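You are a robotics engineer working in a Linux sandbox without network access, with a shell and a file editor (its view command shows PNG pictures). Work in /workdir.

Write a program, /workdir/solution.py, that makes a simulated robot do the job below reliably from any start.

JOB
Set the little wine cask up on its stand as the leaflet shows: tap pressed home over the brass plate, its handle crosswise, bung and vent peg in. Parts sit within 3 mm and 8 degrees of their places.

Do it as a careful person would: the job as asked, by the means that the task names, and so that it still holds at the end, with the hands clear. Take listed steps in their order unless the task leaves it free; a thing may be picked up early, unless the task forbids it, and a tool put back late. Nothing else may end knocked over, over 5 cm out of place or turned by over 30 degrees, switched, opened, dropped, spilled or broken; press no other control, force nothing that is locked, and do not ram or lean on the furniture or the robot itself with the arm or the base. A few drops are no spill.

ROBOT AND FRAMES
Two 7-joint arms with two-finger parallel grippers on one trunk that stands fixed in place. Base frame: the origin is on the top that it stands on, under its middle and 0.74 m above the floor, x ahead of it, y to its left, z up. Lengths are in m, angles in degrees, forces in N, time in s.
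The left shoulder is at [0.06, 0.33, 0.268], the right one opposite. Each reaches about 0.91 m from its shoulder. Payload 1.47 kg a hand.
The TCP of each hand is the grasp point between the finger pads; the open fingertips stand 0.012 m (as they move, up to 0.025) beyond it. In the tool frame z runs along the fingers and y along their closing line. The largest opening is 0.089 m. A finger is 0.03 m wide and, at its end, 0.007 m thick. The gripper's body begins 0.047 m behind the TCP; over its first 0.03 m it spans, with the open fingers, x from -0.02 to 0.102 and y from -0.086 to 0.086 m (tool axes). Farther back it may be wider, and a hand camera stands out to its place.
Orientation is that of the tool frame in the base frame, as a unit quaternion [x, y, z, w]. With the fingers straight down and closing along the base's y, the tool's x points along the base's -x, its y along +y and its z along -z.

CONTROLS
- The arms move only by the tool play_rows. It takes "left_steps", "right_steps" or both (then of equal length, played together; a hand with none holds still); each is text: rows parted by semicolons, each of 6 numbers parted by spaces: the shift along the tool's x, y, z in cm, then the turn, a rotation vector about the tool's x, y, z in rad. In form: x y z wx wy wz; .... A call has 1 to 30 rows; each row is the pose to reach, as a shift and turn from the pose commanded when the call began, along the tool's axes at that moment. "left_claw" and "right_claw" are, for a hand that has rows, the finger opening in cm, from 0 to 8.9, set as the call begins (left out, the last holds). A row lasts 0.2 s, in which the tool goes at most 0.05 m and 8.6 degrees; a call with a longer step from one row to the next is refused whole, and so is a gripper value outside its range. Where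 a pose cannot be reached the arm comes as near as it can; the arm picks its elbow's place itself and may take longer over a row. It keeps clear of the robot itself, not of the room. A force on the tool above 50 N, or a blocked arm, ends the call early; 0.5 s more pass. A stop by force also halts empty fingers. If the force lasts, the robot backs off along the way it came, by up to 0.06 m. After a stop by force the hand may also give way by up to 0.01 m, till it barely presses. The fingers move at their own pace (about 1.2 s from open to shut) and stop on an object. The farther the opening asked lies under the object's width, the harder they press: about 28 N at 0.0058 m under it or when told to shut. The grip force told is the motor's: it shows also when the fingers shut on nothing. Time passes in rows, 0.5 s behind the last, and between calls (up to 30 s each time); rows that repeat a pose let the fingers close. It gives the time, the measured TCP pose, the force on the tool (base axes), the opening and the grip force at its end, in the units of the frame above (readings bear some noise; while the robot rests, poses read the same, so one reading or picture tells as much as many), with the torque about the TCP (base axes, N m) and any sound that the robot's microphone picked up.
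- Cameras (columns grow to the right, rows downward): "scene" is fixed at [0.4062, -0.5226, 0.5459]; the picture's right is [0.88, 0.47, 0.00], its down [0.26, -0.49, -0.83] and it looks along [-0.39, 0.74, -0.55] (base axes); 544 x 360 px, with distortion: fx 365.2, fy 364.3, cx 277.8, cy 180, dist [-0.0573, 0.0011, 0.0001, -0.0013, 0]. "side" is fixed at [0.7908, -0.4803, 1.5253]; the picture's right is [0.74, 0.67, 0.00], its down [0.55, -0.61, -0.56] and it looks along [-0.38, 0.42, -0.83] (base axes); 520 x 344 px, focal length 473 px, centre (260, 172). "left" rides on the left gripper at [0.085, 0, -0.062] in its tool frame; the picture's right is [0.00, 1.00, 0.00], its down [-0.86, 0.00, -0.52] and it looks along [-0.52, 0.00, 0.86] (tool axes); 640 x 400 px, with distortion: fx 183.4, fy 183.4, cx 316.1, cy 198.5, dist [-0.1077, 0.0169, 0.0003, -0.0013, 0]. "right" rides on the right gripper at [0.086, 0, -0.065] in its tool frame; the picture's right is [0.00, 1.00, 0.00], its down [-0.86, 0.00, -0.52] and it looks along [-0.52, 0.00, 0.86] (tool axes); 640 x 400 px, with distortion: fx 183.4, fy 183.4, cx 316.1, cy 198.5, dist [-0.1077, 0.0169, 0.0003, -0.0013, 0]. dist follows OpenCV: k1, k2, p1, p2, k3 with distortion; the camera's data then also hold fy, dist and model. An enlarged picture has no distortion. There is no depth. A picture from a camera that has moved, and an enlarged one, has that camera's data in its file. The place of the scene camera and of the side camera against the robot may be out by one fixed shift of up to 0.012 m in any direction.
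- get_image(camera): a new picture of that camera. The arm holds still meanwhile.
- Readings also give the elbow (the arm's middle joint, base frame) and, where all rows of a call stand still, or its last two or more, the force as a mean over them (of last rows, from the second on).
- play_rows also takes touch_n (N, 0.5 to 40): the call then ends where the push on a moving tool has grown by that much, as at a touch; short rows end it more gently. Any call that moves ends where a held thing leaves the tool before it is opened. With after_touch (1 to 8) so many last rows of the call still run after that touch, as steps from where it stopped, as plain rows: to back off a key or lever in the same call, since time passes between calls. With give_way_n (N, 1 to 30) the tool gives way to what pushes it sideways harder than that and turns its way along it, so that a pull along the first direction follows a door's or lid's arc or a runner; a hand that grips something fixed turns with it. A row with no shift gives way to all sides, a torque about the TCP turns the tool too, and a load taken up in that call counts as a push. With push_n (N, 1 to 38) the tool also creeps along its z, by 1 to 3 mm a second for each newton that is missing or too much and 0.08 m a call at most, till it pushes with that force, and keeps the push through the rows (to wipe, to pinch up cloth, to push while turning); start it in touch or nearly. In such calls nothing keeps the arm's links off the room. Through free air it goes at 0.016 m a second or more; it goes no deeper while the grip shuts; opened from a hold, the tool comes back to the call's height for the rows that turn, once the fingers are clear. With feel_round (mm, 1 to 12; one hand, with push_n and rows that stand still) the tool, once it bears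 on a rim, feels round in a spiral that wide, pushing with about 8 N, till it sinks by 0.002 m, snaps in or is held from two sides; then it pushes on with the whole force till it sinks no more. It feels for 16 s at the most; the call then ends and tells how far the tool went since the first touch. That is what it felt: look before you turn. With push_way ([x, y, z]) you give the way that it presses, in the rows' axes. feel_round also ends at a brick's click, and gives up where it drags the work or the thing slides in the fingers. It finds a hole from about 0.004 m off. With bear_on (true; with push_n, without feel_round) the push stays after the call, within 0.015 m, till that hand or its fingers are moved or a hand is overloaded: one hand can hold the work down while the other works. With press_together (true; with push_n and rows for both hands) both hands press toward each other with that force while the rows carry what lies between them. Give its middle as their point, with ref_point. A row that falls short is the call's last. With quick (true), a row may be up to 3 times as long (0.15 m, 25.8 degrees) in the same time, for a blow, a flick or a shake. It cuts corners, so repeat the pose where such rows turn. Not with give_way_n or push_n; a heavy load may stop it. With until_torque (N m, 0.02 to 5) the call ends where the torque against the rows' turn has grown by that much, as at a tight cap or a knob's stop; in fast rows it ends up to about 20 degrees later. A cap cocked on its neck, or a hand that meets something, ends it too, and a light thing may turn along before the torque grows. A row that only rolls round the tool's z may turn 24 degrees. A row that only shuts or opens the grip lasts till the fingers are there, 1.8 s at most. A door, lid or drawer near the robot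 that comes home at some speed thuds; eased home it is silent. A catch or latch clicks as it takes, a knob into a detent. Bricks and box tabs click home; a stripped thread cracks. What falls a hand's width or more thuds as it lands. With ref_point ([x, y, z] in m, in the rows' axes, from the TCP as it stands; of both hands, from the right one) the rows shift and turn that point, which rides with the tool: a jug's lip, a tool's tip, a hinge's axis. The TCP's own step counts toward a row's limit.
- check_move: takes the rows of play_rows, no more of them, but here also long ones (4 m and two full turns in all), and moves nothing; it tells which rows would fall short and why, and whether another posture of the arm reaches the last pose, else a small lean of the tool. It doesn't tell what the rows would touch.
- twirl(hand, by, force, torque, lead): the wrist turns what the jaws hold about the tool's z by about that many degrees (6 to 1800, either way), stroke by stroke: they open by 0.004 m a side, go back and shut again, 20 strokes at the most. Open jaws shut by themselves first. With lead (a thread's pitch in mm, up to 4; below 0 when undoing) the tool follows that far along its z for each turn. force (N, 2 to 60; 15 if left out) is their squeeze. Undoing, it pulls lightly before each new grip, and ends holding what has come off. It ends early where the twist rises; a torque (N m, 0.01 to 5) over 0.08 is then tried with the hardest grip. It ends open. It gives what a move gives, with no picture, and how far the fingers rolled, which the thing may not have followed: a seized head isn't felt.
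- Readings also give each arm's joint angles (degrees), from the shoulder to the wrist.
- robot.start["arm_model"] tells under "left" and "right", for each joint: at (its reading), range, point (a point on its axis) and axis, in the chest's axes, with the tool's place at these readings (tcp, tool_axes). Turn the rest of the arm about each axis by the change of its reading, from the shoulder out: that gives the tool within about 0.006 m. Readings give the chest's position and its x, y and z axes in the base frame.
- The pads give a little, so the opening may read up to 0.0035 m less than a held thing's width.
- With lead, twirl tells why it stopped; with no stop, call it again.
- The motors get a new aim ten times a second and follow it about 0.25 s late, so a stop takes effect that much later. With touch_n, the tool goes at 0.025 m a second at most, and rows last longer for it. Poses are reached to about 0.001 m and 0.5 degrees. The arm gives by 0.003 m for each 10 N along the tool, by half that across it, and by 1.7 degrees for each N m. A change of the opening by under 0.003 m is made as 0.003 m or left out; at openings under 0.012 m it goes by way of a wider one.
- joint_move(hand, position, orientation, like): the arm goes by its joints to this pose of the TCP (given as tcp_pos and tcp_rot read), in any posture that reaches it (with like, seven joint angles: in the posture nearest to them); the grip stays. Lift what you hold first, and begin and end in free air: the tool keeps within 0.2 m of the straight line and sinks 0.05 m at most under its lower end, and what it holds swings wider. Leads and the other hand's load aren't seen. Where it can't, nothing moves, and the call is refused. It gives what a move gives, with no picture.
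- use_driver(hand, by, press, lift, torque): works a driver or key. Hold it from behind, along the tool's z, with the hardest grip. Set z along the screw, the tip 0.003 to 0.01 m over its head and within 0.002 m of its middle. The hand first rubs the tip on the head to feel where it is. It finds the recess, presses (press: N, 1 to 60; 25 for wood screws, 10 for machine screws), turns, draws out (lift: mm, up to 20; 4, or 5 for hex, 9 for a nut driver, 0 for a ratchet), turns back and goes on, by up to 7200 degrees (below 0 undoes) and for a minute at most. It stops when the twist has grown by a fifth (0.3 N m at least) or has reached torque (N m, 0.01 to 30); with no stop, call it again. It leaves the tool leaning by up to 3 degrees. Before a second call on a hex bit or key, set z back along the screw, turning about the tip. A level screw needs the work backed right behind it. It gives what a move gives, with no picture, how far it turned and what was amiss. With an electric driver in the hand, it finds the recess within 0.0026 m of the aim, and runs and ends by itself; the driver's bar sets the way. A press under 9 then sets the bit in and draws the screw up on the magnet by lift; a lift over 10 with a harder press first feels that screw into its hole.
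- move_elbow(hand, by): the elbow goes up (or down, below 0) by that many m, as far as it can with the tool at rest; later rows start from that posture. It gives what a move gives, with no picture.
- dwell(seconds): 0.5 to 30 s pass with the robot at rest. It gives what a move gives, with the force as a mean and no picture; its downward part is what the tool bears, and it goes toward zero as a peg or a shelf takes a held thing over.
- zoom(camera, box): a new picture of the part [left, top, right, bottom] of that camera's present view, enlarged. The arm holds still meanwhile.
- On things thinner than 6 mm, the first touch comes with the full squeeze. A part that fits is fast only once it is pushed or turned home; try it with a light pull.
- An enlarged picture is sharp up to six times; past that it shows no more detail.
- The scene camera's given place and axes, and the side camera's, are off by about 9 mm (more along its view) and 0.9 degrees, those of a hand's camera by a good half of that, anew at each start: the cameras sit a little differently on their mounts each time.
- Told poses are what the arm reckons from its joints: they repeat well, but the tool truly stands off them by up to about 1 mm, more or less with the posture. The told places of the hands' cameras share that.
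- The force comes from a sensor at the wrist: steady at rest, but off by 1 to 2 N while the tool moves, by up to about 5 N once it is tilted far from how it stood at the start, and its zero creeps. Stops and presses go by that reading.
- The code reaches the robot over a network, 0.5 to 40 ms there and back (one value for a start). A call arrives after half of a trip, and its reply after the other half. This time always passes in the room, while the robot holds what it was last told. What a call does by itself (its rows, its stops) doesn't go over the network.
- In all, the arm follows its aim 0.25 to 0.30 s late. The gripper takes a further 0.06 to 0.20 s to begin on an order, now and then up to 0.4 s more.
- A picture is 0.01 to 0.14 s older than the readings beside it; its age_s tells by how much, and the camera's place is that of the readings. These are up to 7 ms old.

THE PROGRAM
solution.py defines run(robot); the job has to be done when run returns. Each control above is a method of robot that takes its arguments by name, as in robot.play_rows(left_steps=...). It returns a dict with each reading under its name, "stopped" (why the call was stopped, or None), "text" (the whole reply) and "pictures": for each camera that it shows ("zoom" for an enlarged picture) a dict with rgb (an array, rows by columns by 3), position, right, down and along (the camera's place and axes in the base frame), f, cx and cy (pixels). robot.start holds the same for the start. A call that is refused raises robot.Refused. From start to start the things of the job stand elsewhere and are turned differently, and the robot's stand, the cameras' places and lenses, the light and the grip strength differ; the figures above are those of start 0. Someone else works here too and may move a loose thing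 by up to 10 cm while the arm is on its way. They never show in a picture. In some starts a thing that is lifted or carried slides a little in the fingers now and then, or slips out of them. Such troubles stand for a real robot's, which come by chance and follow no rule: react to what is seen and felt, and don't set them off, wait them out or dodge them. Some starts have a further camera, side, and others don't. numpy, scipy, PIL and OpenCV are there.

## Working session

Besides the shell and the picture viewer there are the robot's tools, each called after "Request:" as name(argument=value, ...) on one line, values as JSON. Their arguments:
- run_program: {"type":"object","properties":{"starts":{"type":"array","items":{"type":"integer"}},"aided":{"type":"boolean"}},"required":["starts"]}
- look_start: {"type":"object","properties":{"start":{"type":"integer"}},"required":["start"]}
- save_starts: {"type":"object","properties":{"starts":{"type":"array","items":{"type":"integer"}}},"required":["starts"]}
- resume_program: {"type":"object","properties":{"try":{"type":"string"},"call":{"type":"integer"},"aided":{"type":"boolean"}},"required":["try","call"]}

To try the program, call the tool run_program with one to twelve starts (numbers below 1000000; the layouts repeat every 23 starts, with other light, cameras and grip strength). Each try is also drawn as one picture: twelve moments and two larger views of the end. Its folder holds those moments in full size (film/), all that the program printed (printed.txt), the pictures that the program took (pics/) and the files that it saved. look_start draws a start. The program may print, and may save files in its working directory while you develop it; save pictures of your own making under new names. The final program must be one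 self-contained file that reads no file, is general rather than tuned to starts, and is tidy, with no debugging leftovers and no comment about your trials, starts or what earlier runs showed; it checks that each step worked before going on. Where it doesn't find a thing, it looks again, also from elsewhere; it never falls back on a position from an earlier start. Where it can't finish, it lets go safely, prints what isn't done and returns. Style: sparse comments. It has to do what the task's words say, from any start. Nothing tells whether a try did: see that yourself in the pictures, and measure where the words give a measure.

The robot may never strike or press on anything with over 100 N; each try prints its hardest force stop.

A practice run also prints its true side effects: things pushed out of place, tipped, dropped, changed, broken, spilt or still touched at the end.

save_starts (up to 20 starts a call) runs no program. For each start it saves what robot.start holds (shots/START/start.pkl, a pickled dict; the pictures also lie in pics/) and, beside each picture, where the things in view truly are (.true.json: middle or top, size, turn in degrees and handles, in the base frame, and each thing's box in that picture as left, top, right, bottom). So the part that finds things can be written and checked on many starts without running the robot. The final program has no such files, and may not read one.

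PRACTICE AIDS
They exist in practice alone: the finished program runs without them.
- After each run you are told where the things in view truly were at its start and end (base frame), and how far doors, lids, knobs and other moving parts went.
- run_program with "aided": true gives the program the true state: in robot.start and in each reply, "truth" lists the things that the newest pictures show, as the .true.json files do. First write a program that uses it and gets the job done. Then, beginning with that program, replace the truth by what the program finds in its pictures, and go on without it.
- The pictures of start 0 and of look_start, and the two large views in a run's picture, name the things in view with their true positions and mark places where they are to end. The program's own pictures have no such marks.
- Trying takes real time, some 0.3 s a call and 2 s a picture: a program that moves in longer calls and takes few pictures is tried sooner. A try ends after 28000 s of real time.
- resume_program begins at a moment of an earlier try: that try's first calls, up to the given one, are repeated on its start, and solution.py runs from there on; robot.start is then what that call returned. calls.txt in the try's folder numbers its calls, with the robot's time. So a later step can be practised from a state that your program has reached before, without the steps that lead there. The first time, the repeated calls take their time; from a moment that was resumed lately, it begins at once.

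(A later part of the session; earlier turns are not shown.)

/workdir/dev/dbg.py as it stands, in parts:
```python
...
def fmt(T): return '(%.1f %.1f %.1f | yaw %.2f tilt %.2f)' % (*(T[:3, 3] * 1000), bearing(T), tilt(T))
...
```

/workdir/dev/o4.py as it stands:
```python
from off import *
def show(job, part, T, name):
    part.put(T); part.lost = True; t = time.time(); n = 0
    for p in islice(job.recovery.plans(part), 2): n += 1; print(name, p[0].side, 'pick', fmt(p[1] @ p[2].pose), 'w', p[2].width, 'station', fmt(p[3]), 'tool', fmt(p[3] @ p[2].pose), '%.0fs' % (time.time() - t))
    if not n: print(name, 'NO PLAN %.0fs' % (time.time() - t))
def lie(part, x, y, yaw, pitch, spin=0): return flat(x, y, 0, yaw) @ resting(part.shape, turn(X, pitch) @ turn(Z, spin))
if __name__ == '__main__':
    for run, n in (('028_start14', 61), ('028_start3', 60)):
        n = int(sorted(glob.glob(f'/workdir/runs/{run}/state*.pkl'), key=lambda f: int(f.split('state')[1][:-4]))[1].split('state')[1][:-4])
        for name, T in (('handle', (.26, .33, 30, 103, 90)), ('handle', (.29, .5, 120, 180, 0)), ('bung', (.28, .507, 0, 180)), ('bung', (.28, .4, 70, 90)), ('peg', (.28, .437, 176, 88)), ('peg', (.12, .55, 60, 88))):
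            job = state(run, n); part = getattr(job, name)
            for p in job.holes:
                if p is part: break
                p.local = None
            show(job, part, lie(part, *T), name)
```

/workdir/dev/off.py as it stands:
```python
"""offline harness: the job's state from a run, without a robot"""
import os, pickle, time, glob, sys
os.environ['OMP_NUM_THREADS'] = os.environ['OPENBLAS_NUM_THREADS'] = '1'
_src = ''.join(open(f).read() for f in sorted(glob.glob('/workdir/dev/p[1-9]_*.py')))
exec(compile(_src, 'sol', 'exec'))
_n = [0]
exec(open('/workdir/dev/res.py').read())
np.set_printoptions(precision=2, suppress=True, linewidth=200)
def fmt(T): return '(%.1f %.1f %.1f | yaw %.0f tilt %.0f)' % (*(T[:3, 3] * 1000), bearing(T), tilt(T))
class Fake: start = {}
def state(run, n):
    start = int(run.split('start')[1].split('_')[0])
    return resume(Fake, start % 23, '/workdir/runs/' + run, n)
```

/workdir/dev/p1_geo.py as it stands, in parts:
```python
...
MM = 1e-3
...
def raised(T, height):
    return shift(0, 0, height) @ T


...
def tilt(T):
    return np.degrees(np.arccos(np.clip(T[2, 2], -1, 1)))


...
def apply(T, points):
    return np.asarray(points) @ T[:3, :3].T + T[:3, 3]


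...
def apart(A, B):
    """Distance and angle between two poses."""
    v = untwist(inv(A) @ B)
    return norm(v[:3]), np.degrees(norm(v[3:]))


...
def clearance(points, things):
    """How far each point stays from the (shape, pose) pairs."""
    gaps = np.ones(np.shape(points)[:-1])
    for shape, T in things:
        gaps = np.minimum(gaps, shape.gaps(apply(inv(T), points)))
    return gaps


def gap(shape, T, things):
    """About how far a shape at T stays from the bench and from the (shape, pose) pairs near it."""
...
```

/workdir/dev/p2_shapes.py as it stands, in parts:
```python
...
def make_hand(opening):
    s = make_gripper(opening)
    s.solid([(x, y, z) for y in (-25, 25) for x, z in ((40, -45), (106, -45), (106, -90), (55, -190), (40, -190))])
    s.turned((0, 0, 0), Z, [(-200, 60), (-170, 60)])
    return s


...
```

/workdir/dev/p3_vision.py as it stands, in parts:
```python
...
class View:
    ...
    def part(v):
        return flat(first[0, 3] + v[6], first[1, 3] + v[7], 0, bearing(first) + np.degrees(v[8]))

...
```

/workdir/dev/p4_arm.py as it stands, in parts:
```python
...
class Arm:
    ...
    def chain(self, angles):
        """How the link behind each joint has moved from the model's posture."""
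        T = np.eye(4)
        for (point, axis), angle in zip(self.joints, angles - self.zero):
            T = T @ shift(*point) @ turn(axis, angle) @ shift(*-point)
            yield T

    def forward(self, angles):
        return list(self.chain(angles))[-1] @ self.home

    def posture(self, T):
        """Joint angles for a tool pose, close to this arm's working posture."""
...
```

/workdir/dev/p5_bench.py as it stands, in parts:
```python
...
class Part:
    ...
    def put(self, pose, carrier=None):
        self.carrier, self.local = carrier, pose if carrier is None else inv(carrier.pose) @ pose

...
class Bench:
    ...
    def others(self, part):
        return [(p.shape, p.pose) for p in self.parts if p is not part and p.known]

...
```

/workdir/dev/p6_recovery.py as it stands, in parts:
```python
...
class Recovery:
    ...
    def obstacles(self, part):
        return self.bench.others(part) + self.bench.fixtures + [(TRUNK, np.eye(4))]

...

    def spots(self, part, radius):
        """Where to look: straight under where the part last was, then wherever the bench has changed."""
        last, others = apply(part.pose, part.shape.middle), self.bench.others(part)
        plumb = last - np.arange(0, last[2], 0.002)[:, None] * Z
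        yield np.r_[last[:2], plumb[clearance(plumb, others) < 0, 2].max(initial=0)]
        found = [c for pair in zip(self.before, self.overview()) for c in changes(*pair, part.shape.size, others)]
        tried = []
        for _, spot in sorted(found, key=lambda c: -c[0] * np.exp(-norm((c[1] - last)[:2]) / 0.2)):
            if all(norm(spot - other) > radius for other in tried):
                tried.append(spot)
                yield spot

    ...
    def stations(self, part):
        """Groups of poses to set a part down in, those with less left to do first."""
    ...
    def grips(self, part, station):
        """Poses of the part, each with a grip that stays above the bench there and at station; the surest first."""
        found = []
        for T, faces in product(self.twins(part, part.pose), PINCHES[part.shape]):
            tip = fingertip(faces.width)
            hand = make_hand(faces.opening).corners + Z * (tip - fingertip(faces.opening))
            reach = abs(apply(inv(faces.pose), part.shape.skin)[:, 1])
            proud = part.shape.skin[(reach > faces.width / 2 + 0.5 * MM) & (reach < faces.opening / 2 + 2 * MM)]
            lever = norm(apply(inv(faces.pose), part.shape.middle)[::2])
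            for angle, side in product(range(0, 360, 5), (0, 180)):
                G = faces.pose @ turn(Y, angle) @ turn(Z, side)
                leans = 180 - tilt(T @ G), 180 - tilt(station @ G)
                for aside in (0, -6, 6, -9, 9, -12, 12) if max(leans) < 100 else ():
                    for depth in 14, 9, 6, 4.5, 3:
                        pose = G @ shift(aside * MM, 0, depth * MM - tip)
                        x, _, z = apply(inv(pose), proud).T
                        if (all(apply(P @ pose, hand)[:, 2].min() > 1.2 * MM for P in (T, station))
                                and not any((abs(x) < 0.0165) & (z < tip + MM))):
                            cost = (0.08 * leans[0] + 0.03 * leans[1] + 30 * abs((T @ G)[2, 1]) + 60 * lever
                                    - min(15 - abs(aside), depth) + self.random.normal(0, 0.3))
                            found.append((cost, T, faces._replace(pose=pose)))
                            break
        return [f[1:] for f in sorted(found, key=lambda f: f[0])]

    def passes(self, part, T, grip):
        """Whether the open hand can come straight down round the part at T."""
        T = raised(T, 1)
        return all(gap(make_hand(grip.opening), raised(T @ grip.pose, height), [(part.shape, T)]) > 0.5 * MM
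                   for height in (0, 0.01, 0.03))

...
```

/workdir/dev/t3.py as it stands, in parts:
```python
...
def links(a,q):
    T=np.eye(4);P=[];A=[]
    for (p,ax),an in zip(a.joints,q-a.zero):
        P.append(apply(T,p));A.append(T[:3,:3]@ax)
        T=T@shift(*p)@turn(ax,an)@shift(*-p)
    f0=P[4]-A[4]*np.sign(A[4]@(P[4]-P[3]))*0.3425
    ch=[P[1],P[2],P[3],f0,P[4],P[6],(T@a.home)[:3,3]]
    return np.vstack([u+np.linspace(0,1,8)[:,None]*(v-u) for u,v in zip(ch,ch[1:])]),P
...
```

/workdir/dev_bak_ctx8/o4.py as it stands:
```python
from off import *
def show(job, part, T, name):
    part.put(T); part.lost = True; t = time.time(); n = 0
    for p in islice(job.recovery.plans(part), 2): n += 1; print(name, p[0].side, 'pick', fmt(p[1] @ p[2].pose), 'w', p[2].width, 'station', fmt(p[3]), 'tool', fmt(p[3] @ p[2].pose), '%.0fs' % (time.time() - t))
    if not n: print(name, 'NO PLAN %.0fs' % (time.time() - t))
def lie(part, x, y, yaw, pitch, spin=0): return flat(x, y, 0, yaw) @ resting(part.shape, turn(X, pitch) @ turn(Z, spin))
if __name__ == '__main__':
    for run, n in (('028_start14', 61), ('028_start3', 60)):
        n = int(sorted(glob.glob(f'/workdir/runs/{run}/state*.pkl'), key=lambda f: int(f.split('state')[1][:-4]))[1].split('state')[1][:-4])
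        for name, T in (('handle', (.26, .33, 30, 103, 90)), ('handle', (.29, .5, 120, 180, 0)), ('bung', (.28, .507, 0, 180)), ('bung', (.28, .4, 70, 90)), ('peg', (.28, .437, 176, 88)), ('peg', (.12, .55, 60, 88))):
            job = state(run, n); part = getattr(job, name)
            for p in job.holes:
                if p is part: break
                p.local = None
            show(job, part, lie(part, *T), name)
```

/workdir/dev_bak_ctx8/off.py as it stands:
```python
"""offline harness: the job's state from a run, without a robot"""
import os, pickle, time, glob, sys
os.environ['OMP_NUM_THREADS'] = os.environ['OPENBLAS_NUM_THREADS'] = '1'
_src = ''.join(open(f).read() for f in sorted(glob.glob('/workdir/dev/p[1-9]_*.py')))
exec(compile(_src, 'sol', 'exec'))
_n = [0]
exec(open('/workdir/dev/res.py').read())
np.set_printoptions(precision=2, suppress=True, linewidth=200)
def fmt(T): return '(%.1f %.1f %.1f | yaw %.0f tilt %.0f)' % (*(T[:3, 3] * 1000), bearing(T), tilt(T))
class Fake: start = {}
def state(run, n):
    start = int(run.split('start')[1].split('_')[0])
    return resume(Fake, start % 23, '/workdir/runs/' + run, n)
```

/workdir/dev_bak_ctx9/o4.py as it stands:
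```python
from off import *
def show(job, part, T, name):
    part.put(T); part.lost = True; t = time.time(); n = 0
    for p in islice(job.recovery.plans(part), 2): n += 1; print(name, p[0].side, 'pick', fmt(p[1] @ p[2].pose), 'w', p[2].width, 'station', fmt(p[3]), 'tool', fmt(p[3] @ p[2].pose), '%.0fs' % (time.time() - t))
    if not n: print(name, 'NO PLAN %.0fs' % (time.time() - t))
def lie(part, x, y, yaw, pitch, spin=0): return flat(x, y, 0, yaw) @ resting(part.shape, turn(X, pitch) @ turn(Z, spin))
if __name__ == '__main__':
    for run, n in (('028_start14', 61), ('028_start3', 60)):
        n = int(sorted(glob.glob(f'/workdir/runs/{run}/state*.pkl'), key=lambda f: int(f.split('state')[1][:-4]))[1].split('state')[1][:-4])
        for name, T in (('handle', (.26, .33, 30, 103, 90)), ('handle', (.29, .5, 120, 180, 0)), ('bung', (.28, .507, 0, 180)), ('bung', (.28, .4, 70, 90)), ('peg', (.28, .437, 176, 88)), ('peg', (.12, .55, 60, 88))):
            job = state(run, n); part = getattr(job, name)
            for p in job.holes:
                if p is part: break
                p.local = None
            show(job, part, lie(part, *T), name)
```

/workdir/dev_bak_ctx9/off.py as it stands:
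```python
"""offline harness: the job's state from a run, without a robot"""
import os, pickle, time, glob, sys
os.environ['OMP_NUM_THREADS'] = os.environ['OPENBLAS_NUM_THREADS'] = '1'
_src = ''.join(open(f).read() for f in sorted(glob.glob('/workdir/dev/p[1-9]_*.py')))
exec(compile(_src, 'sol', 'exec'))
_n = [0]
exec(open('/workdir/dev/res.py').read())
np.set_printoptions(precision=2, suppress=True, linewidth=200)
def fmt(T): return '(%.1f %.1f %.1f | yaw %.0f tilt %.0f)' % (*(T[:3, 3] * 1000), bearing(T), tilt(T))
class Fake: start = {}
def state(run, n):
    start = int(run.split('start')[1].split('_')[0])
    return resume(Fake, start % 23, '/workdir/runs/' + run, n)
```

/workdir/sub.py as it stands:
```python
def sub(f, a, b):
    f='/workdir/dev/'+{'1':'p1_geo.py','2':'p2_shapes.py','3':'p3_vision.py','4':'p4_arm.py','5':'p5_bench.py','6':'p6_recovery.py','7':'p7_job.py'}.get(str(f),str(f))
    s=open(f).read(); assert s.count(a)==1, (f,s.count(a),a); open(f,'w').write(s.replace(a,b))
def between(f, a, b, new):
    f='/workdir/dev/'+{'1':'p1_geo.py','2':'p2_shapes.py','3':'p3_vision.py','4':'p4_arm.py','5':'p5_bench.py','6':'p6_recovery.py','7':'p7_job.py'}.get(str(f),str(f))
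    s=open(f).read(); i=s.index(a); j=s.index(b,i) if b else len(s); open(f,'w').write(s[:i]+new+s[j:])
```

```bash
cd /workdir/dev; ls ../runs/034_start9/state* ../runs/034_start5/state* ../runs/034_start0/state* | sed 's/.*start//' | tr '\n' ' '; cat > o16.py <<'E'
from o4 import *
from collections import Counter
def why(R,arm,part,tool,opening):
    for s,P in R.obstacles(part):
        if min(gap(make_hand(opening),raised(tool,h),[(s,P)]) for h in (0,.015,.05))<=.5*MM: return 'hand:'+s.name
    q=arm.posture(tool); links=list(arm.chain(q)); (elbow,_),(wrist,along),_,(fl,_)=arm.joints[3:]
    fa=apply(links[3],[wrist,wrist+(elbow-wrist)@along*along]); limb=np.linspace(fa[0],[fa[1],apply(links[6],fl)],8)
    d,a=apart(tool,arm.forward(q)); lim=min(np.minimum(q-arm.limits[0],arm.limits[1]-q))
    if d>MM or a>.3 or lim<3: return 'ik'
    if limb[...,2].min()<.07: return 'low'
    for s,P in R.bench.others(part)+R.bench.fixtures:
        if clearance(limb,[(s,P)]).min()<.085: return 'limb:'+s.name
    return 'ok'
def report(job,part,T,groups=3):
    R=job.recovery; part.put(T); part.lost=True; print(part.shape.name,fmt(T))
    for S in islice(filter(None,R.stations(part)),groups):
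        G=R.grips(part,S[0]); ok=[(T,g) for T,g in G[:300] if R.passes(part,T,g) and R.passes(part,S[0],g)]
        print(' station',len(S),fmt(S[0]),len(G),len(ok))
        by={}
        for T,g in ok: by.setdefault((round(g.width*1000),round(180-tilt(T@g.pose)),round(180-tilt(S[0]@g.pose))),[]).append((T,g))
        for key in sorted(by)[::max(1,len(by)//9)]:
            picks=[why(R,job.left,part,T@g.pose,g.opening) for T,g in by[key]]
            good=[g for (T,g),w in zip(by[key],picks) if w=='ok']
            print('   ',key,dict(Counter(picks)),dict(Counter(why(R,job.left,part,s@good[0].pose,good[0].opening) for s in S[:24])) if good else '')
if __name__=='__main__':
    job=state('034_start9',407); report(job,job.bung,lie(job.bung,.284,.58,135,90),1)
    job=state('034_start5',245); report(job,job.handle,lie(job.handle,.171,.297,126,103,90),3)
E
python3 o16.py
```

```text
0/state107.pkl 0/state130.pkl 0/state154.pkl 0/state165.pkl 0/state191.pkl 0/state193.pkl 0/state198.pkl 0/state49.pkl 0/state61.pkl 0/state84.pkl 5/state110.pkl 5/state133.pkl 5/state157.pkl 5/state168.pkl 5/state219.pkl 5/state227.pkl 5/state245.pkl 5/state249.pkl 5/state319.pkl 5/state361.pkl 5/state403.pkl 5/state445.pkl 5/state491.pkl 5/state53.pkl 5/state65.pkl 5/state88.pkl 9/state113.pkl 9/state138.pkl 9/state161.pkl 9/state172.pkl 9/state199.pkl 9/state201.pkl 9/state209.pkl 9/state274.pkl 9/state350.pkl 9/state358.pkl 9/state392.pkl 9/state407.pkl 9/state411.pkl 9/state504.pkl 9/state52.pkl 9/state565.pkl 9/state619.pkl 9/state64.pkl 9/state673.pkl 9/state727.pkl 9/state90.pkl bung (284.4 580.4 13.0 | yaw 135 tilt 90)
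 station 24 (223.8 476.6 24.8 | yaw 90 tilt 0) 182 182
    (26, 5, 85) {'ok': 2} {'hand:tray': 11, 'hand:vent peg': 1, 'low': 3, 'ik': 4, 'hand:trunk': 2, 'hand:base': 3}
    (26, 10, 80) {'ok': 14} {'hand:tray': 22, 'hand:base': 2}
    (26, 15, 75) {'ok': 22} {'hand:tray': 23, 'hand:base': 1}
    (26, 20, 70) {'ok': 24} {'hand:tray': 24}
    (26, 25, 65) {'ok': 16} {'hand:tray': 24}
    (26, 30, 60) {'ok': 16} {'hand:tray': 24}
    (26, 35, 55) {'ok': 16} {'hand:tray': 24}
    (26, 40, 50) {'ok': 8} {'hand:tray': 24}
    (26, 50, 40) {'ik': 12} 
    (26, 55, 35) {'ik': 12} 
    (26, 60, 30) {'ik': 12} 
    (26, 65, 25) {'ik': 12} 
    (26, 70, 20) {'ik': 12} 
    (26, 75, 15) {'ik': 4} 
handle (169.4 295.9 7.8 | yaw 36 tilt 103)
 station 24 (243.2 206.8 103.8 | yaw 78 tilt 2) 194 166
    (30, 3, 100) {'hand:trunk': 13, 'limb:tap': 1, 'ok': 3} {'hand:saddle': 8, 'hand:cask': 7, 'hand:trunk': 2, 'ik': 2, 'low': 5}
    (30, 8, 95) {'hand:trunk': 22, 'ok': 8} {'limb:tray': 4, 'limb:bung': 1, 'low': 1, 'hand:trunk': 2, 'ik': 1, 'hand:cask': 8, 'hand:saddle': 7}
    (30, 13, 90) {'hand:trunk': 15, 'ok': 6} {'hand:saddle': 9, 'hand:cask': 6, 'hand:trunk': 2, 'ik': 1, 'ok': 2, 'limb:tray': 2, 'limb:vent peg': 1, 'limb:bung': 1}
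    (30, 18, 85) {'ok': 8, 'hand:trunk': 10} {'ok': 4, 'limb:bung': 2, 'hand:trunk': 2, 'ik': 1, 'hand:cask': 8, 'hand:saddle': 7}
    (30, 23, 80) {'ok': 10, 'hand:trunk': 10} {'ok': 5, 'limb:back of the bench': 1, 'hand:trunk': 2, 'ik': 1, 'hand:cask': 15}
    (30, 28, 75) {'ok': 6, 'hand:trunk': 6} {'hand:cask': 15, 'hand:trunk': 2, 'ok': 6, 'limb:back of the bench': 1}
    (30, 33, 70) {'hand:tray': 2, 'hand:trunk': 6, 'ok': 4} {'ok': 6, 'limb:back of the bench': 1, 'hand:trunk': 2, 'hand:cask': 15}
    (30, 38, 65) {'ok': 4, 'hand:trunk': 2, 'hand:tray': 2} {'ok': 6, 'limb:back of the bench': 1, 'hand:trunk': 2, 'hand:cask': 11, 'hand:saddle': 4}
    (30, 43, 60) {'ok': 6} {'hand:saddle': 4, 'hand:cask': 11, 'hand:trunk': 2, 'ok': 7}
    (30, 48, 55) {'ok': 6} {'ok': 7, 'hand:trunk': 2, 'hand:cask': 12, 'hand:saddle': 3}
    (30, 53, 50) {'ok': 4} {'hand:cask': 15, 'hand:trunk': 2, 'ok': 7}
    (30, 58, 45) {'limb:bung': 2, 'hand:tray': 2} 
    (30, 63, 40) {'hand:tray': 4} 
    (30, 68, 35) {'hand:tray': 4} 
 station 24 (224.8 421.1 26.2 | yaw 90 tilt 0) 30 30
    (30, 23, 80) {'ok': 6} {'hand:tray': 20, 'hand:base': 4}
    (30, 28, 75) {'ok': 6} {'hand:tray': 20, 'hand:base': 4}
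    (30, 33, 70) {'ok': 4, 'hand:tray': 2} {'hand:tray': 24}
    (30, 38, 65) {'hand:tray': 2} 
    (30, 58, 45) {'hand:tray': 2} 
    (30, 63, 40) {'hand:tray': 4} 
    (30, 68, 35) {'hand:tray': 4} 
 station 72 (282.7 280.0 15.0 | yaw 90 tilt 90) 0 0
```

```bash
cd /workdir; cat > /tmp/ed.py <<'E'
import sys; sys.path.insert(0,'/workdir')
from sub import *
between(6,'''    def spots(self, part, radius):''','''        found = [c for pair''','''    def ground(self, part, T):
        """Height of whatever is straight under a part at T."""
        middle = apply(T, part.shape.middle)
        plumb = middle - np.arange(0, middle[2], MM)[:, None] * Z
        return plumb[clearance(plumb, self.bench.others(part)) < 0, 2].max(initial=0)

    def spots(self, part, radius):
        """Where to look: straight under where the part last was, then wherever the bench has changed."""
        last, others = apply(part.pose, part.shape.middle), self.bench.others(part)
        yield np.r_[last[:2], self.ground(part, part.pose)]
''')
sub(6,'''            reach = abs(''','''            floors = [(P, np.where(hand[:, 2] > tip - MM, self.ground(part, P), 0) + 1.2 * MM) for P in (T, station)]
            reach = abs(''')
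sub(6,'''all(apply(P @ pose, hand)[:, 2].min() > 1.2 * MM for P in (T, station))''','''all(all(apply(P @ pose, hand)[:, 2] > floor) for P, floor in floors)''')
sub(6,'each with a grip that stays above the bench there','each with a grip that stays above the ground there')
E
python3 /tmp/ed.py; cd dev; cat > o17.py <<'E'
from o16 import *
job=state('034_start9',407); report(job,job.bung,lie(job.bung,.284,.58,135,90),1)
job=state('034_start5',245); report(job,job.handle,lie(job.handle,.171,.297,216,103,90),5)
job=state('034_start0',191); report(job,job.tap,lie(job.tap,.160,.309,147,174),5)
E
python3 o17.py | cut -c1-150
```

```text
bung (284.4 580.4 13.0 | yaw 135 tilt 90)
 station 24 (223.8 476.6 24.8 | yaw 90 tilt 0) 40 40
    (26, 5, 85) {'ok': 2} {'hand:base': 3, 'hand:tray': 11, 'hand:trunk': 2, 'ik': 4, 'low': 3, 'hand:vent peg': 1}
    (26, 10, 80) {'ok': 10} {'hand:base': 2, 'hand:tray': 12, 'hand:trunk': 2, 'low': 3, 'ik': 3, 'hand:vent peg': 2}
    (26, 15, 75) {'ok': 10} {'hand:tray': 14, 'hand:vent peg': 1, 'limb:back of the bench': 3, 'ik': 2, 'low': 2, 'hand:trunk': 2}
    (26, 20, 70) {'ok': 6} {'low': 6, 'hand:trunk': 5, 'ik': 3, 'limb:back of the bench': 3, 'hand:vent peg': 4, 'limb:tray': 3}
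    (26, 65, 25) {'ik': 4} 
    (26, 70, 20) {'ik': 6} 
    (26, 75, 15) {'ik': 2} 
handle (172.1 295.4 7.8 | yaw 126 tilt 103)
 station 24 (243.2 206.8 103.8 | yaw 78 tilt 2) 47 47
    (30, 3, 100) {'hand:trunk': 12} 
    (30, 8, 95) {'hand:trunk': 20} 
    (30, 13, 90) {'hand:trunk': 8} 
    (30, 53, 50) {'hand:trunk': 1} 
    (30, 58, 45) {'hand:trunk': 2} 
    (30, 63, 40) {'hand:trunk': 2} 
    (30, 68, 35) {'hand:trunk': 2} 
 station 24 (224.8 421.1 26.2 | yaw 90 tilt 0) 6 6
    (30, 58, 45) {'hand:trunk': 2} 
    (30, 63, 40) {'hand:trunk': 2} 
    (30, 68, 35) {'hand:trunk': 2} 
 station 72 (282.7 280.0 15.0 | yaw 90 tilt 90) 0 0
 station 72 (282.7 280.0 7.0 | yaw 135 tilt 90) 225 225
    (9, 8, 5) {'hand:trunk': 2, 'hand:tap': 2} 
    (9, 28, 15) {'hand:trunk': 2} 
    (9, 42, 55) {'hand:cask': 1} 
    (9, 52, 65) {'hand:cask': 1} 
    (30, 7, 20) {'hand:trunk': 15, 'hand:tap': 1} 
    (30, 17, 30) {'hand:tap': 4, 'hand:trunk': 5, 'hand:cask': 1} 
    (30, 27, 40) {'hand:trunk': 3} 
    (30, 37, 50) {'hand:cask': 3} 
    (30, 47, 60) {'hand:cask': 3} 
    (30, 57, 70) {'hand:base': 2} 
 station 72 (282.7 280.0 23.0 | yaw 90 tilt 90) 0 0
tap (143.7 320.6 12.9 | yaw 147 tilt 174)
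 station 8 (175.2 365.4 45.2 | yaw 90 tilt 2) 0 0
 station 24 (175.2 365.4 45.2 | yaw 90 tilt 2) 0 0
 station 72 (222.2 300.0 9.0 | yaw 90 tilt 90) 22 22
    (10, 14, 70) {'hand:trunk': 2} 
    (10, 19, 65) {'hand:trunk': 2} 
    (10, 24, 60) {'hand:trunk': 2} 
    (10, 29, 55) {'hand:trunk': 2} 
    (10, 34, 50) {'hand:handle': 2} 
    (10, 74, 10) {'hand:handle': 3} 
    (10, 79, 5) {'hand:tray': 2, 'hand:handle': 1} 
    (10, 84, 0) {'hand:tray': 2} 
    (58, 14, 70) {'hand:trunk': 2} 
    (58, 19, 65) {'hand:trunk': 1} 
    (58, 74, 10) {'hand:tray': 1} 
 station 72 (222.2 260.0 9.0 | yaw -90 tilt 90) 8 8
    (10, 26, 70) {'hand:trunk': 2} 
    (10, 31, 65) {'hand:trunk': 2} 
    (10, 36, 60) {'hand:trunk': 2} 
    (10, 41, 55) {'hand:trunk': 1, 'hand:chock': 1} 
 station 72 (222.2 300.0 17.0 | yaw 90 tilt 90) 70 70
    (10, 4, 80) {'hand:trunk': 1} 
    (10, 19, 65) {'hand:trunk': 4} 
    (10, 34, 50) {'hand:handle': 4} 
    (10, 59, 25) {'hand:trunk': 3} 
    (10, 74, 10) {'hand:tray': 1, 'hand:handle': 2} 
    (58, 9, 75) {'hand:trunk': 2} 
    (58, 24, 60) {'hand:trunk': 2} 
    (58, 49, 35) {'hand:trunk': 1} 
    (58, 64, 20) {'hand:tray': 3} 
```

```bash
cd /workdir && ls dev | head -80 && cat build.sh && wc -l dev/p*.py
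```

```text
base0.py
d1.py
d2.py
d3.py
d4.py
d5.py
d6.py
dbg.py
e1.py
e2.py
e20.py
e21.py
e22.py
e3.py
e4.py
e5.py
e6.py
fallen.py
g1.py
g2.py
g3.py
g4.py
g5.py
g6.py
g7.py
g8.py
g9.py
he006.npy
he007left.npy
he007right.npy
k2.py
k3.py
k4.py
k5.py
k6.py
k7.py
k8.py
kin.py
lib.py
o1.py
o10.py
o11.py
o12.py
o13.py
o14.py
o15.py
o16.py
o17.py
o2.py
o3.py
o4.py
o5.py
o6.py
o7.py
o8.py
o9.py
off.py
old_p5.txt
old_p5_job.txt
p1_geo.py
p2_shapes.py
p3_vision.py
p4_arm.py
p5_bench.py
p6_recovery.py
p7_job.py
plan0.py
prof
res.py
t1.py
t2.py
t3.py
t4.py
t5.py
t6.py
t7.py
t8.py
vis0.py
which.json
#!/bin/bash
# usage: build.sh final | dev [extra files]
cd /workdir/dev
if [ "$1" = final ]; then cat p[1-9]_*.py > ../solution.py
elif [ "$1" = dev ]; then shift; cat p[1-9]_*.py dbg.py "$@" > ../solution.py
fi
python3 -m py_compile ../solution.py && wc -l ../solution.py
  287 dev/p1_geo.py
  203 dev/p2_shapes.py
  294 dev/p3_vision.py
  187 dev/p4_arm.py
  253 dev/p5_bench.py
  293 dev/p6_recovery.py
  369 dev/p7_job.py
   26 dev/plan0.py
 1912 total
```

```bash
cd /workdir && cat dev/p6_recovery.py
```

```text
LOOKOUTS = (("right", (0.17, -0.12)), ("right", (0.19, 0.14)), ("left", (0.17, 0.52)))
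YAWS = [turn(Z, yaw) for yaw in sorted(range(-165, 181, 15), key=abs)]
WAYS_TO_LIE = {SADDLE: (0, 90), RAIL: (90, 0), TAP: (0, 180), HANDLE: (0, 90), BUNG: (90,), PEG: (90,)}


class Recovery:
    """Finds a part that has fallen, and turns it over by as many grips as it takes till its usual grip fits again."""

    def __init__(self, bench):
        self.bench, self.before, self.random = bench, [], np.random.default_rng(0)

    def overview(self):
        bench, views = self.bench, []
        for side, spot in LOOKOUTS:
            arm = getattr(bench, side)
            bench.make_way(arm)
            arm.grip(0)
            bench.go(arm, hanging((*spot, 0.28), 0))
            views.append(arm.look())
        return views

    def arms(self, part):
        return sorted((self.bench.left, self.bench.right), key=lambda arm: arm is not part.arm)

    def in_hole(self, part, station):
        return part in self.bench.holes and tilt(station) < 10

    @property
    def reach_ahead(self):
        """How far ahead things may be set down, well short of the bench's edge."""
        return self.bench.rack.pose[0, 3] + 0.15

    def obstacles(self, part):
        return self.bench.others(part) + self.bench.fixtures + [(TRUNK, np.eye(4))]

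    def reaches(self, arm, part, T):
        return arm.reaches(T, self.bench.others(part) + self.bench.fixtures)

    def ground(self, part, T):
        """Height of whatever is straight under a part at T."""
        middle = apply(T, part.shape.middle)
        plumb = middle - np.arange(0, middle[2], MM)[:, None] * Z
        return plumb[clearance(plumb, self.bench.others(part)) < 0, 2].max(initial=0)

    def spots(self, part, radius):
        """Where to look: straight under where the part last was, then wherever the bench has changed."""
        last, others = apply(part.pose, part.shape.middle), self.bench.others(part)
        yield np.r_[last[:2], self.ground(part, part.pose)]
        found = [c for pair in zip(self.before, self.overview()) for c in changes(*pair, part.shape.size, others)]
        tried = []
        for _, spot in sorted(found, key=lambda c: -c[0] * np.exp(-norm((c[1] - last)[:2]) / 0.2)):
            if all(norm(spot - other) > radius for other in tried):
                tried.append(spot)
                yield spot

    def close_ups(self, part, spot, radius):
        """Pictures of a spot from nearly above, each from another side."""
        bench, size = self.bench, part.shape.size
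        arm = bench.left if spot[1] > 0.3 else bench.right
        bench.make_way(arm)
        arm.grip(0.06)
        box = spot + np.array(list(product((-1, 1), (-1, 1), (0, 0.5)))) * (radius + size / 2)
        obstacles, eyes = self.obstacles(part), []
        for back, rise, yaw in product((0.03, -0.02, -0.07, -0.12), (0, 0.08), (0, 90, -90, 45, -45, 135, -135, 180)):
            T = hanging(spot + Z * (0.11 + 0.7 * size + rise), yaw) @ shift(-back, 0, 0)
            eye = (T @ arm.rig)[:3, 3]
            if (all(norm((eye - other)[:2]) > 0.07 for other in eyes) and gap(make_hand(0.06), T, obstacles) > 0.005
                    and clearance(np.linspace(spot + Z * 0.025, eye, 40), bench.others(part)).min() > 0
                    and self.reaches(arm, part, T) and attempt(bench.go, arm, T)):
                eyes.append(eye)
                yield arm.close_up(box, 0)

    def find(self, part):
        bench, shape = self.bench, part.shape
        others, wide = bench.others(part), 0.025 + 0.35 * shape.size
        for spot in islice(self.spots(part, wide), 8):
            guesses = [T for T in (part.pose, part.taken_from, bench.place(part))
                       if T is not None and norm(apply(T, shape.middle)[:2] - spot[:2]) < wide]
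            for radius, enough in ((wide, FAIR_MATCH), (0.015 + 0.1 * shape.size, GOOD_MATCH)):
                views = list(islice(self.close_ups(part, spot, radius), 3))
                T, quality = tumbled(views, shape, part.period, spot, radius, others, guesses) if views else (None, 0)
                if quality < enough or bench.clashes(part, T):
                    break
                spot, guesses = np.r_[apply(T, shape.middle)[:2], apply(T, shape.corners)[:, 2].min()], [T]
            else:
                # The ends of the cask look alike from above; it is taken to have turned the shorter way.
                return part.put(facing(T, bearing(part.pose), 180) if part is bench.cask else T)
        raise Lost(f"the {shape.name} has fallen and was not found")

    def twins(self, part, T):
        """Poses that put a part into the same space as T."""
        if part.period == 1:
            T = T @ turn(Z, np.degrees(np.arctan2(T[2, 1], T[2, 0])))
        return [T @ turn(Z, yaw) for yaw in range(0, 360, 360 if part is self.bench.cask else max(part.period, 30))]

    def has_room(self, arm, part, tool, opening):
        """Whether the hand can come straight down to a pose beside a part."""
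        obstacles = self.obstacles(part)
        return (all(gap(make_hand(opening), raised(tool, height), obstacles) > 0.5 * MM for height in (0, 0.015, 0.05))
                and self.reaches(arm, part, tool))

    def ready(self, part, T):
        """Whether a part at T can be taken by its usual grip."""
        if part.taken_from is not None and np.less(apart(T, part.taken_from), (0.004, 10)).all():
            return True
        return tilt(T) < 45 and self.has_room(part.arm, part, raised(T @ part.grip.pose, 0.002), part.grip.opening)

    def free_spots(self, part):
        grid = np.array(list(product(self.reach_ahead - np.arange(0, 0.13, 0.02),
                                     np.arange(-0.24, 0.6, 0.02), [0])))
        grid = grid[clearance(grid + Z * 0.005, self.obstacles(part)) > part.shape.size / 2 + 0.02]
        spots = []
        for spot in sorted(grid, key=lambda p: norm(p - part.pose[:3, 3])):
            if all(norm(spot - other) > 0.06 for other in spots):
                spots.append(spot)
        return [shift(*spot) for spot in spots[:6]]

    def stations(self, part):
        """Groups of poses to set a part down in, those with less left to do first."""
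        bench, shape = self.bench, part.shape
        if part is bench.cask:
            yield from ([bench.place(part) @ turn(X, roll)] for roll in (0, 35, -35, 70, -70))
            return
        spots, halfway_in = self.free_spots(part), shift(0, 0, -0.5 * shape.corners[:, 2].min())
        if part in (bench.handle, bench.peg):
            yield [halfway_in @ bench.place(part) @ yaw for yaw in YAWS]
        if part in bench.holes:
            hole = halfway_in @ bench.tray.pose @ shift(bench.holes[part][0] * MM)
            upright = [hole @ yaw @ part.rest for yaw in YAWS]
        else:
            upright = [spot @ yaw for spot in spots for yaw in YAWS[::2]]
        yield [T for T in upright if any(self.ready(part, twin) for twin in self.twins(part, T))]
        if part is bench.tap and tilt(part.pose) > 45:
            yield upright
        for height, way in product((0, 0.008), WAYS_TO_LIE[shape]):
            lying = raised(resting(shape, turn(Z, 90) @ turn(X, 90) @ turn(Z, way)), height)
            yield [spot @ yaw @ lying for yaw in YAWS[::2] for spot in spots]

    def grips(self, part, station):
        """Poses of the part, each with a grip that stays above the ground there and at station; the surest first."""
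        found = []
        for T, faces in product(self.twins(part, part.pose), PINCHES[part.shape]):
            tip = fingertip(faces.width)
            hand = make_hand(faces.opening).corners + Z * (tip - fingertip(faces.opening))
            floors = [(P, np.where(hand[:, 2] > tip - MM, self.ground(part, P), 0) + 1.2 * MM) for P in (T, station)]
            reach = abs(apply(inv(faces.pose), part.shape.skin)[:, 1])
            proud = part.shape.skin[(reach > faces.width / 2 + 0.5 * MM) & (reach < faces.opening / 2 + 2 * MM)]
            lever = norm(apply(inv(faces.pose), part.shape.middle)[::2])
            for angle, side in product(range(0, 360, 5), (0, 180)):
                G = faces.pose @ turn(Y, angle) @ turn(Z, side)
                leans = 180 - tilt(T @ G), 180 - tilt(station @ G)
                for aside in (0, -6, 6, -9, 9, -12, 12) if max(leans) < 100 else ():
                    for depth in 14, 9, 6, 4.5, 3:
                        pose = G @ shift(aside * MM, 0, depth * MM - tip)
                        x, _, z = apply(inv(pose), proud).T
                        if (all(all(apply(P @ pose, hand)[:, 2] > floor) for P, floor in floors)
                                and not any((abs(x) < 0.0165) & (z < tip + MM))):
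                            cost = (0.08 * leans[0] + 0.03 * leans[1] + 30 * abs((T @ G)[2, 1]) + 60 * lever
                                    - min(15 - abs(aside), depth) + self.random.normal(0, 0.3))
                            found.append((cost, T, faces._replace(pose=pose)))
                            break
        return [f[1:] for f in sorted(found, key=lambda f: f[0])]

    def passes(self, part, T, grip):
        """Whether the open hand can come straight down round the part at T."""
        T = raised(T, 1)
        return all(gap(make_hand(grip.opening), raised(T @ grip.pose, height), [(part.shape, T)]) > 0.5 * MM
                   for height in (0, 0.01, 0.03))

    def plans(self, part):
        """Arm, pose of the part, grip and station for each way to bring a part nearer to its usual grip."""
        for stations in filter(None, self.stations(part)):
            grips = [(T, grip) for T, grip in self.grips(part, stations[0])[:300]
                     if self.passes(part, T, grip) and self.passes(part, stations[0], grip)]
            for arm in self.arms(part):
                untried, attitudes = list(stations), set()
                for T, grip in grips:
                    attitude = tuple(grip.pose[:3, :3].round(2).flat)
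                    if attitude not in attitudes and self.has_room(arm, part, T @ grip.pose, grip.opening):
                        attitudes.add(attitude)
                        for k, station in enumerate(untried):
                            if self.has_room(arm, part, station @ grip.pose, grip.opening):
                                yield arm, T, grip, untried.pop(k)
                                break

    def arrive(self, arm, T):
        return attempt(self.bench.go, arm, T) and apart(arm.pose, T)[0] < 0.003

    def rehearse(self, arm, part, grip, station):
        """Tries the way to a station with the empty hand; tells the station as measured from there."""
        bench = self.bench
        if not self.arrive(arm, raised(station @ grip.pose, part.corners[:, 2].max() + 0.015)):
            return None
        if not self.in_hole(part, station):
            return station
        if apart(station, bench.place(part))[0] < 0.02:
            holder, sigma, shape = bench.host(part), spread(1, 1, 0.5, 0.3, 0.3, 0.3), None
        else:
            holder, sigma, shape = bench.tray, spread(1, 1), make_hole(*bench.holes[part])
        local = inv(holder.pose) @ station
        bench.measure(arm, holder, sigma, shape)
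        return holder.pose @ local

    def pick_up(self, part):
        """Grips and lifts a part by the first plan that the robot goes along with; tells the arm and the station."""
        bench = self.bench
        for arm, T, grip, station in islice(self.plans(part), 12):
            bench.make_way(arm)
            arm.grip(grip.opening)
            over = raised(T @ grip.pose, 0.04)
            station = self.rehearse(arm, part, grip, station) if self.arrive(arm, over) else None
            if station is not None and self.arrive(arm, over):
                part.put(T)
                if not bench.measure(arm, part, SEATED * 0.6, enough=FAIR_MATCH):
                    raise Trouble(f"the {part.shape.name} is no longer where it was")
                bench.seize(arm, part, grip)
                bench.lift(arm)
                return arm, station
        return None

    def drag(self, part):
        """Draws a part that no grip fits into the open, under the shut fingertips."""
        bench, obstacles = self.bench, self.obstacles(part)
        points = apply(part.pose, part.shape.skin)
        ways = [0.045 * turn(Z, yaw)[:3, 0] for yaw in range(0, 360, 30)]
        by = max((way for way in ways if points[:, 0].max() + way[0] < self.reach_ahead + 0.02),
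                 key=lambda way: sum(clearance(points + k * way, obstacles).min() for k in (0.2, 0.5, 1)))
        top = points[np.argmax(points[:, 2] + 2 * points @ by)]
        for lean, arm, yaw in product((-3, 3, -25, -45, -60), self.arms(part), range(0, 360, 30)):
            T = hanging(top, yaw, lean) @ shift(-0.011 * np.sign(lean), 0, -fingertip(0))
            if all(self.has_room(arm, part, shift(*k * by) @ T, 0) for k in (0, 1)):
                bench.make_way(arm)
                arm.grip(0)
                if self.arrive(arm, raised(T, 0.015)):
                    arm.move(raised(T, -0.003), 0.001, touch_n=2)
                    arm.play([shift(*k * by) @ arm.aim for k in np.linspace(0, 1, 15)], push_n=3,
                             push_way=(inv(arm.aim)[:3, :3] @ -Z).tolist())
                    return arm.rise(0.03)
        raise Lost(f"the {part.shape.name} lies out of reach")

    def refit(self, arm, swings=(0,)):
        """Measures the held part, which may have swung about the pinch."""
        part, pivot = arm.load, arm.pose @ shift(0, 0, fingertip(arm.opening) - 0.006)
        closing = abs(part.local[1, :3]) > 0.7
        guesses = [pivot @ turn(Y, swing) @ inv(pivot) @ part.pose for swing in swings]
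        sigma = spread(*np.where(closing, 0.8, 1.5), *np.where(closing, 3, 1))
        self.bench.measure(arm, part, sigma, guesses=guesses, enough=FAIR_MATCH)

    def set_down(self, arm, station):
        bench, part = self.bench, arm.load
        bench.go(arm, arm.carrying(raised(station, 0.03)))
        self.refit(arm, range(-30, 31, 10))
        arm.move(arm.carrying(raised(station, 0.016)), 0.005, touch_n=4)
        self.refit(arm)
        if self.in_hole(part, station):
            heights = np.linspace(-0.5 * part.shape.corners[:, 2].min() + MM, 0, 7)
            for miss in ((0, 0), (1, 0), (-1, 0), (0, 1), (0, -1), (0, 0)):
                if bench.ease_down(arm, shift(*np.array(miss) * MM) @ station, heights, 1.2):
                    break
                arm.rise(0.005)
                self.refit(arm)
        else:
            bench.ease_down(arm, station, np.arange(0.006, -0.002, -0.0015), 1.2)
        arm.release()
        arm.rise(0.05, 0.008)

    def set_up(self, part):
        bench = self.bench
        for _ in range(6):
            if part in bench.holes:
                bench.centre_cask()
            self.find(part)
            started = part in (bench.tap, bench.bung, bench.peg) and apart(part.pose, bench.place(part))[0] < 0.008
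            if started or bench.at_place(part):
                part.put(facing(part.pose, bearing(bench.place(part)), part.period), bench.host(part))
                break
            usable = [T for T in self.twins(part, part.pose) if self.ready(part, T)]
            if usable:
                part.put(min(usable, key=lambda T: abs(wrap(bearing(T) - part.yaw))))
                bench.make_way(part.arm)
                if self.arrive(part.arm, part.pose @ part.viewpoint):
                    break
            held = self.pick_up(part)
            if held:
                self.set_down(*held)
            else:
                self.drag(part)
        else:
            raise Lost(f"the {part.shape.name} could not be stood up")
        bench.make_way(part.arm)
        part.lost = False
```

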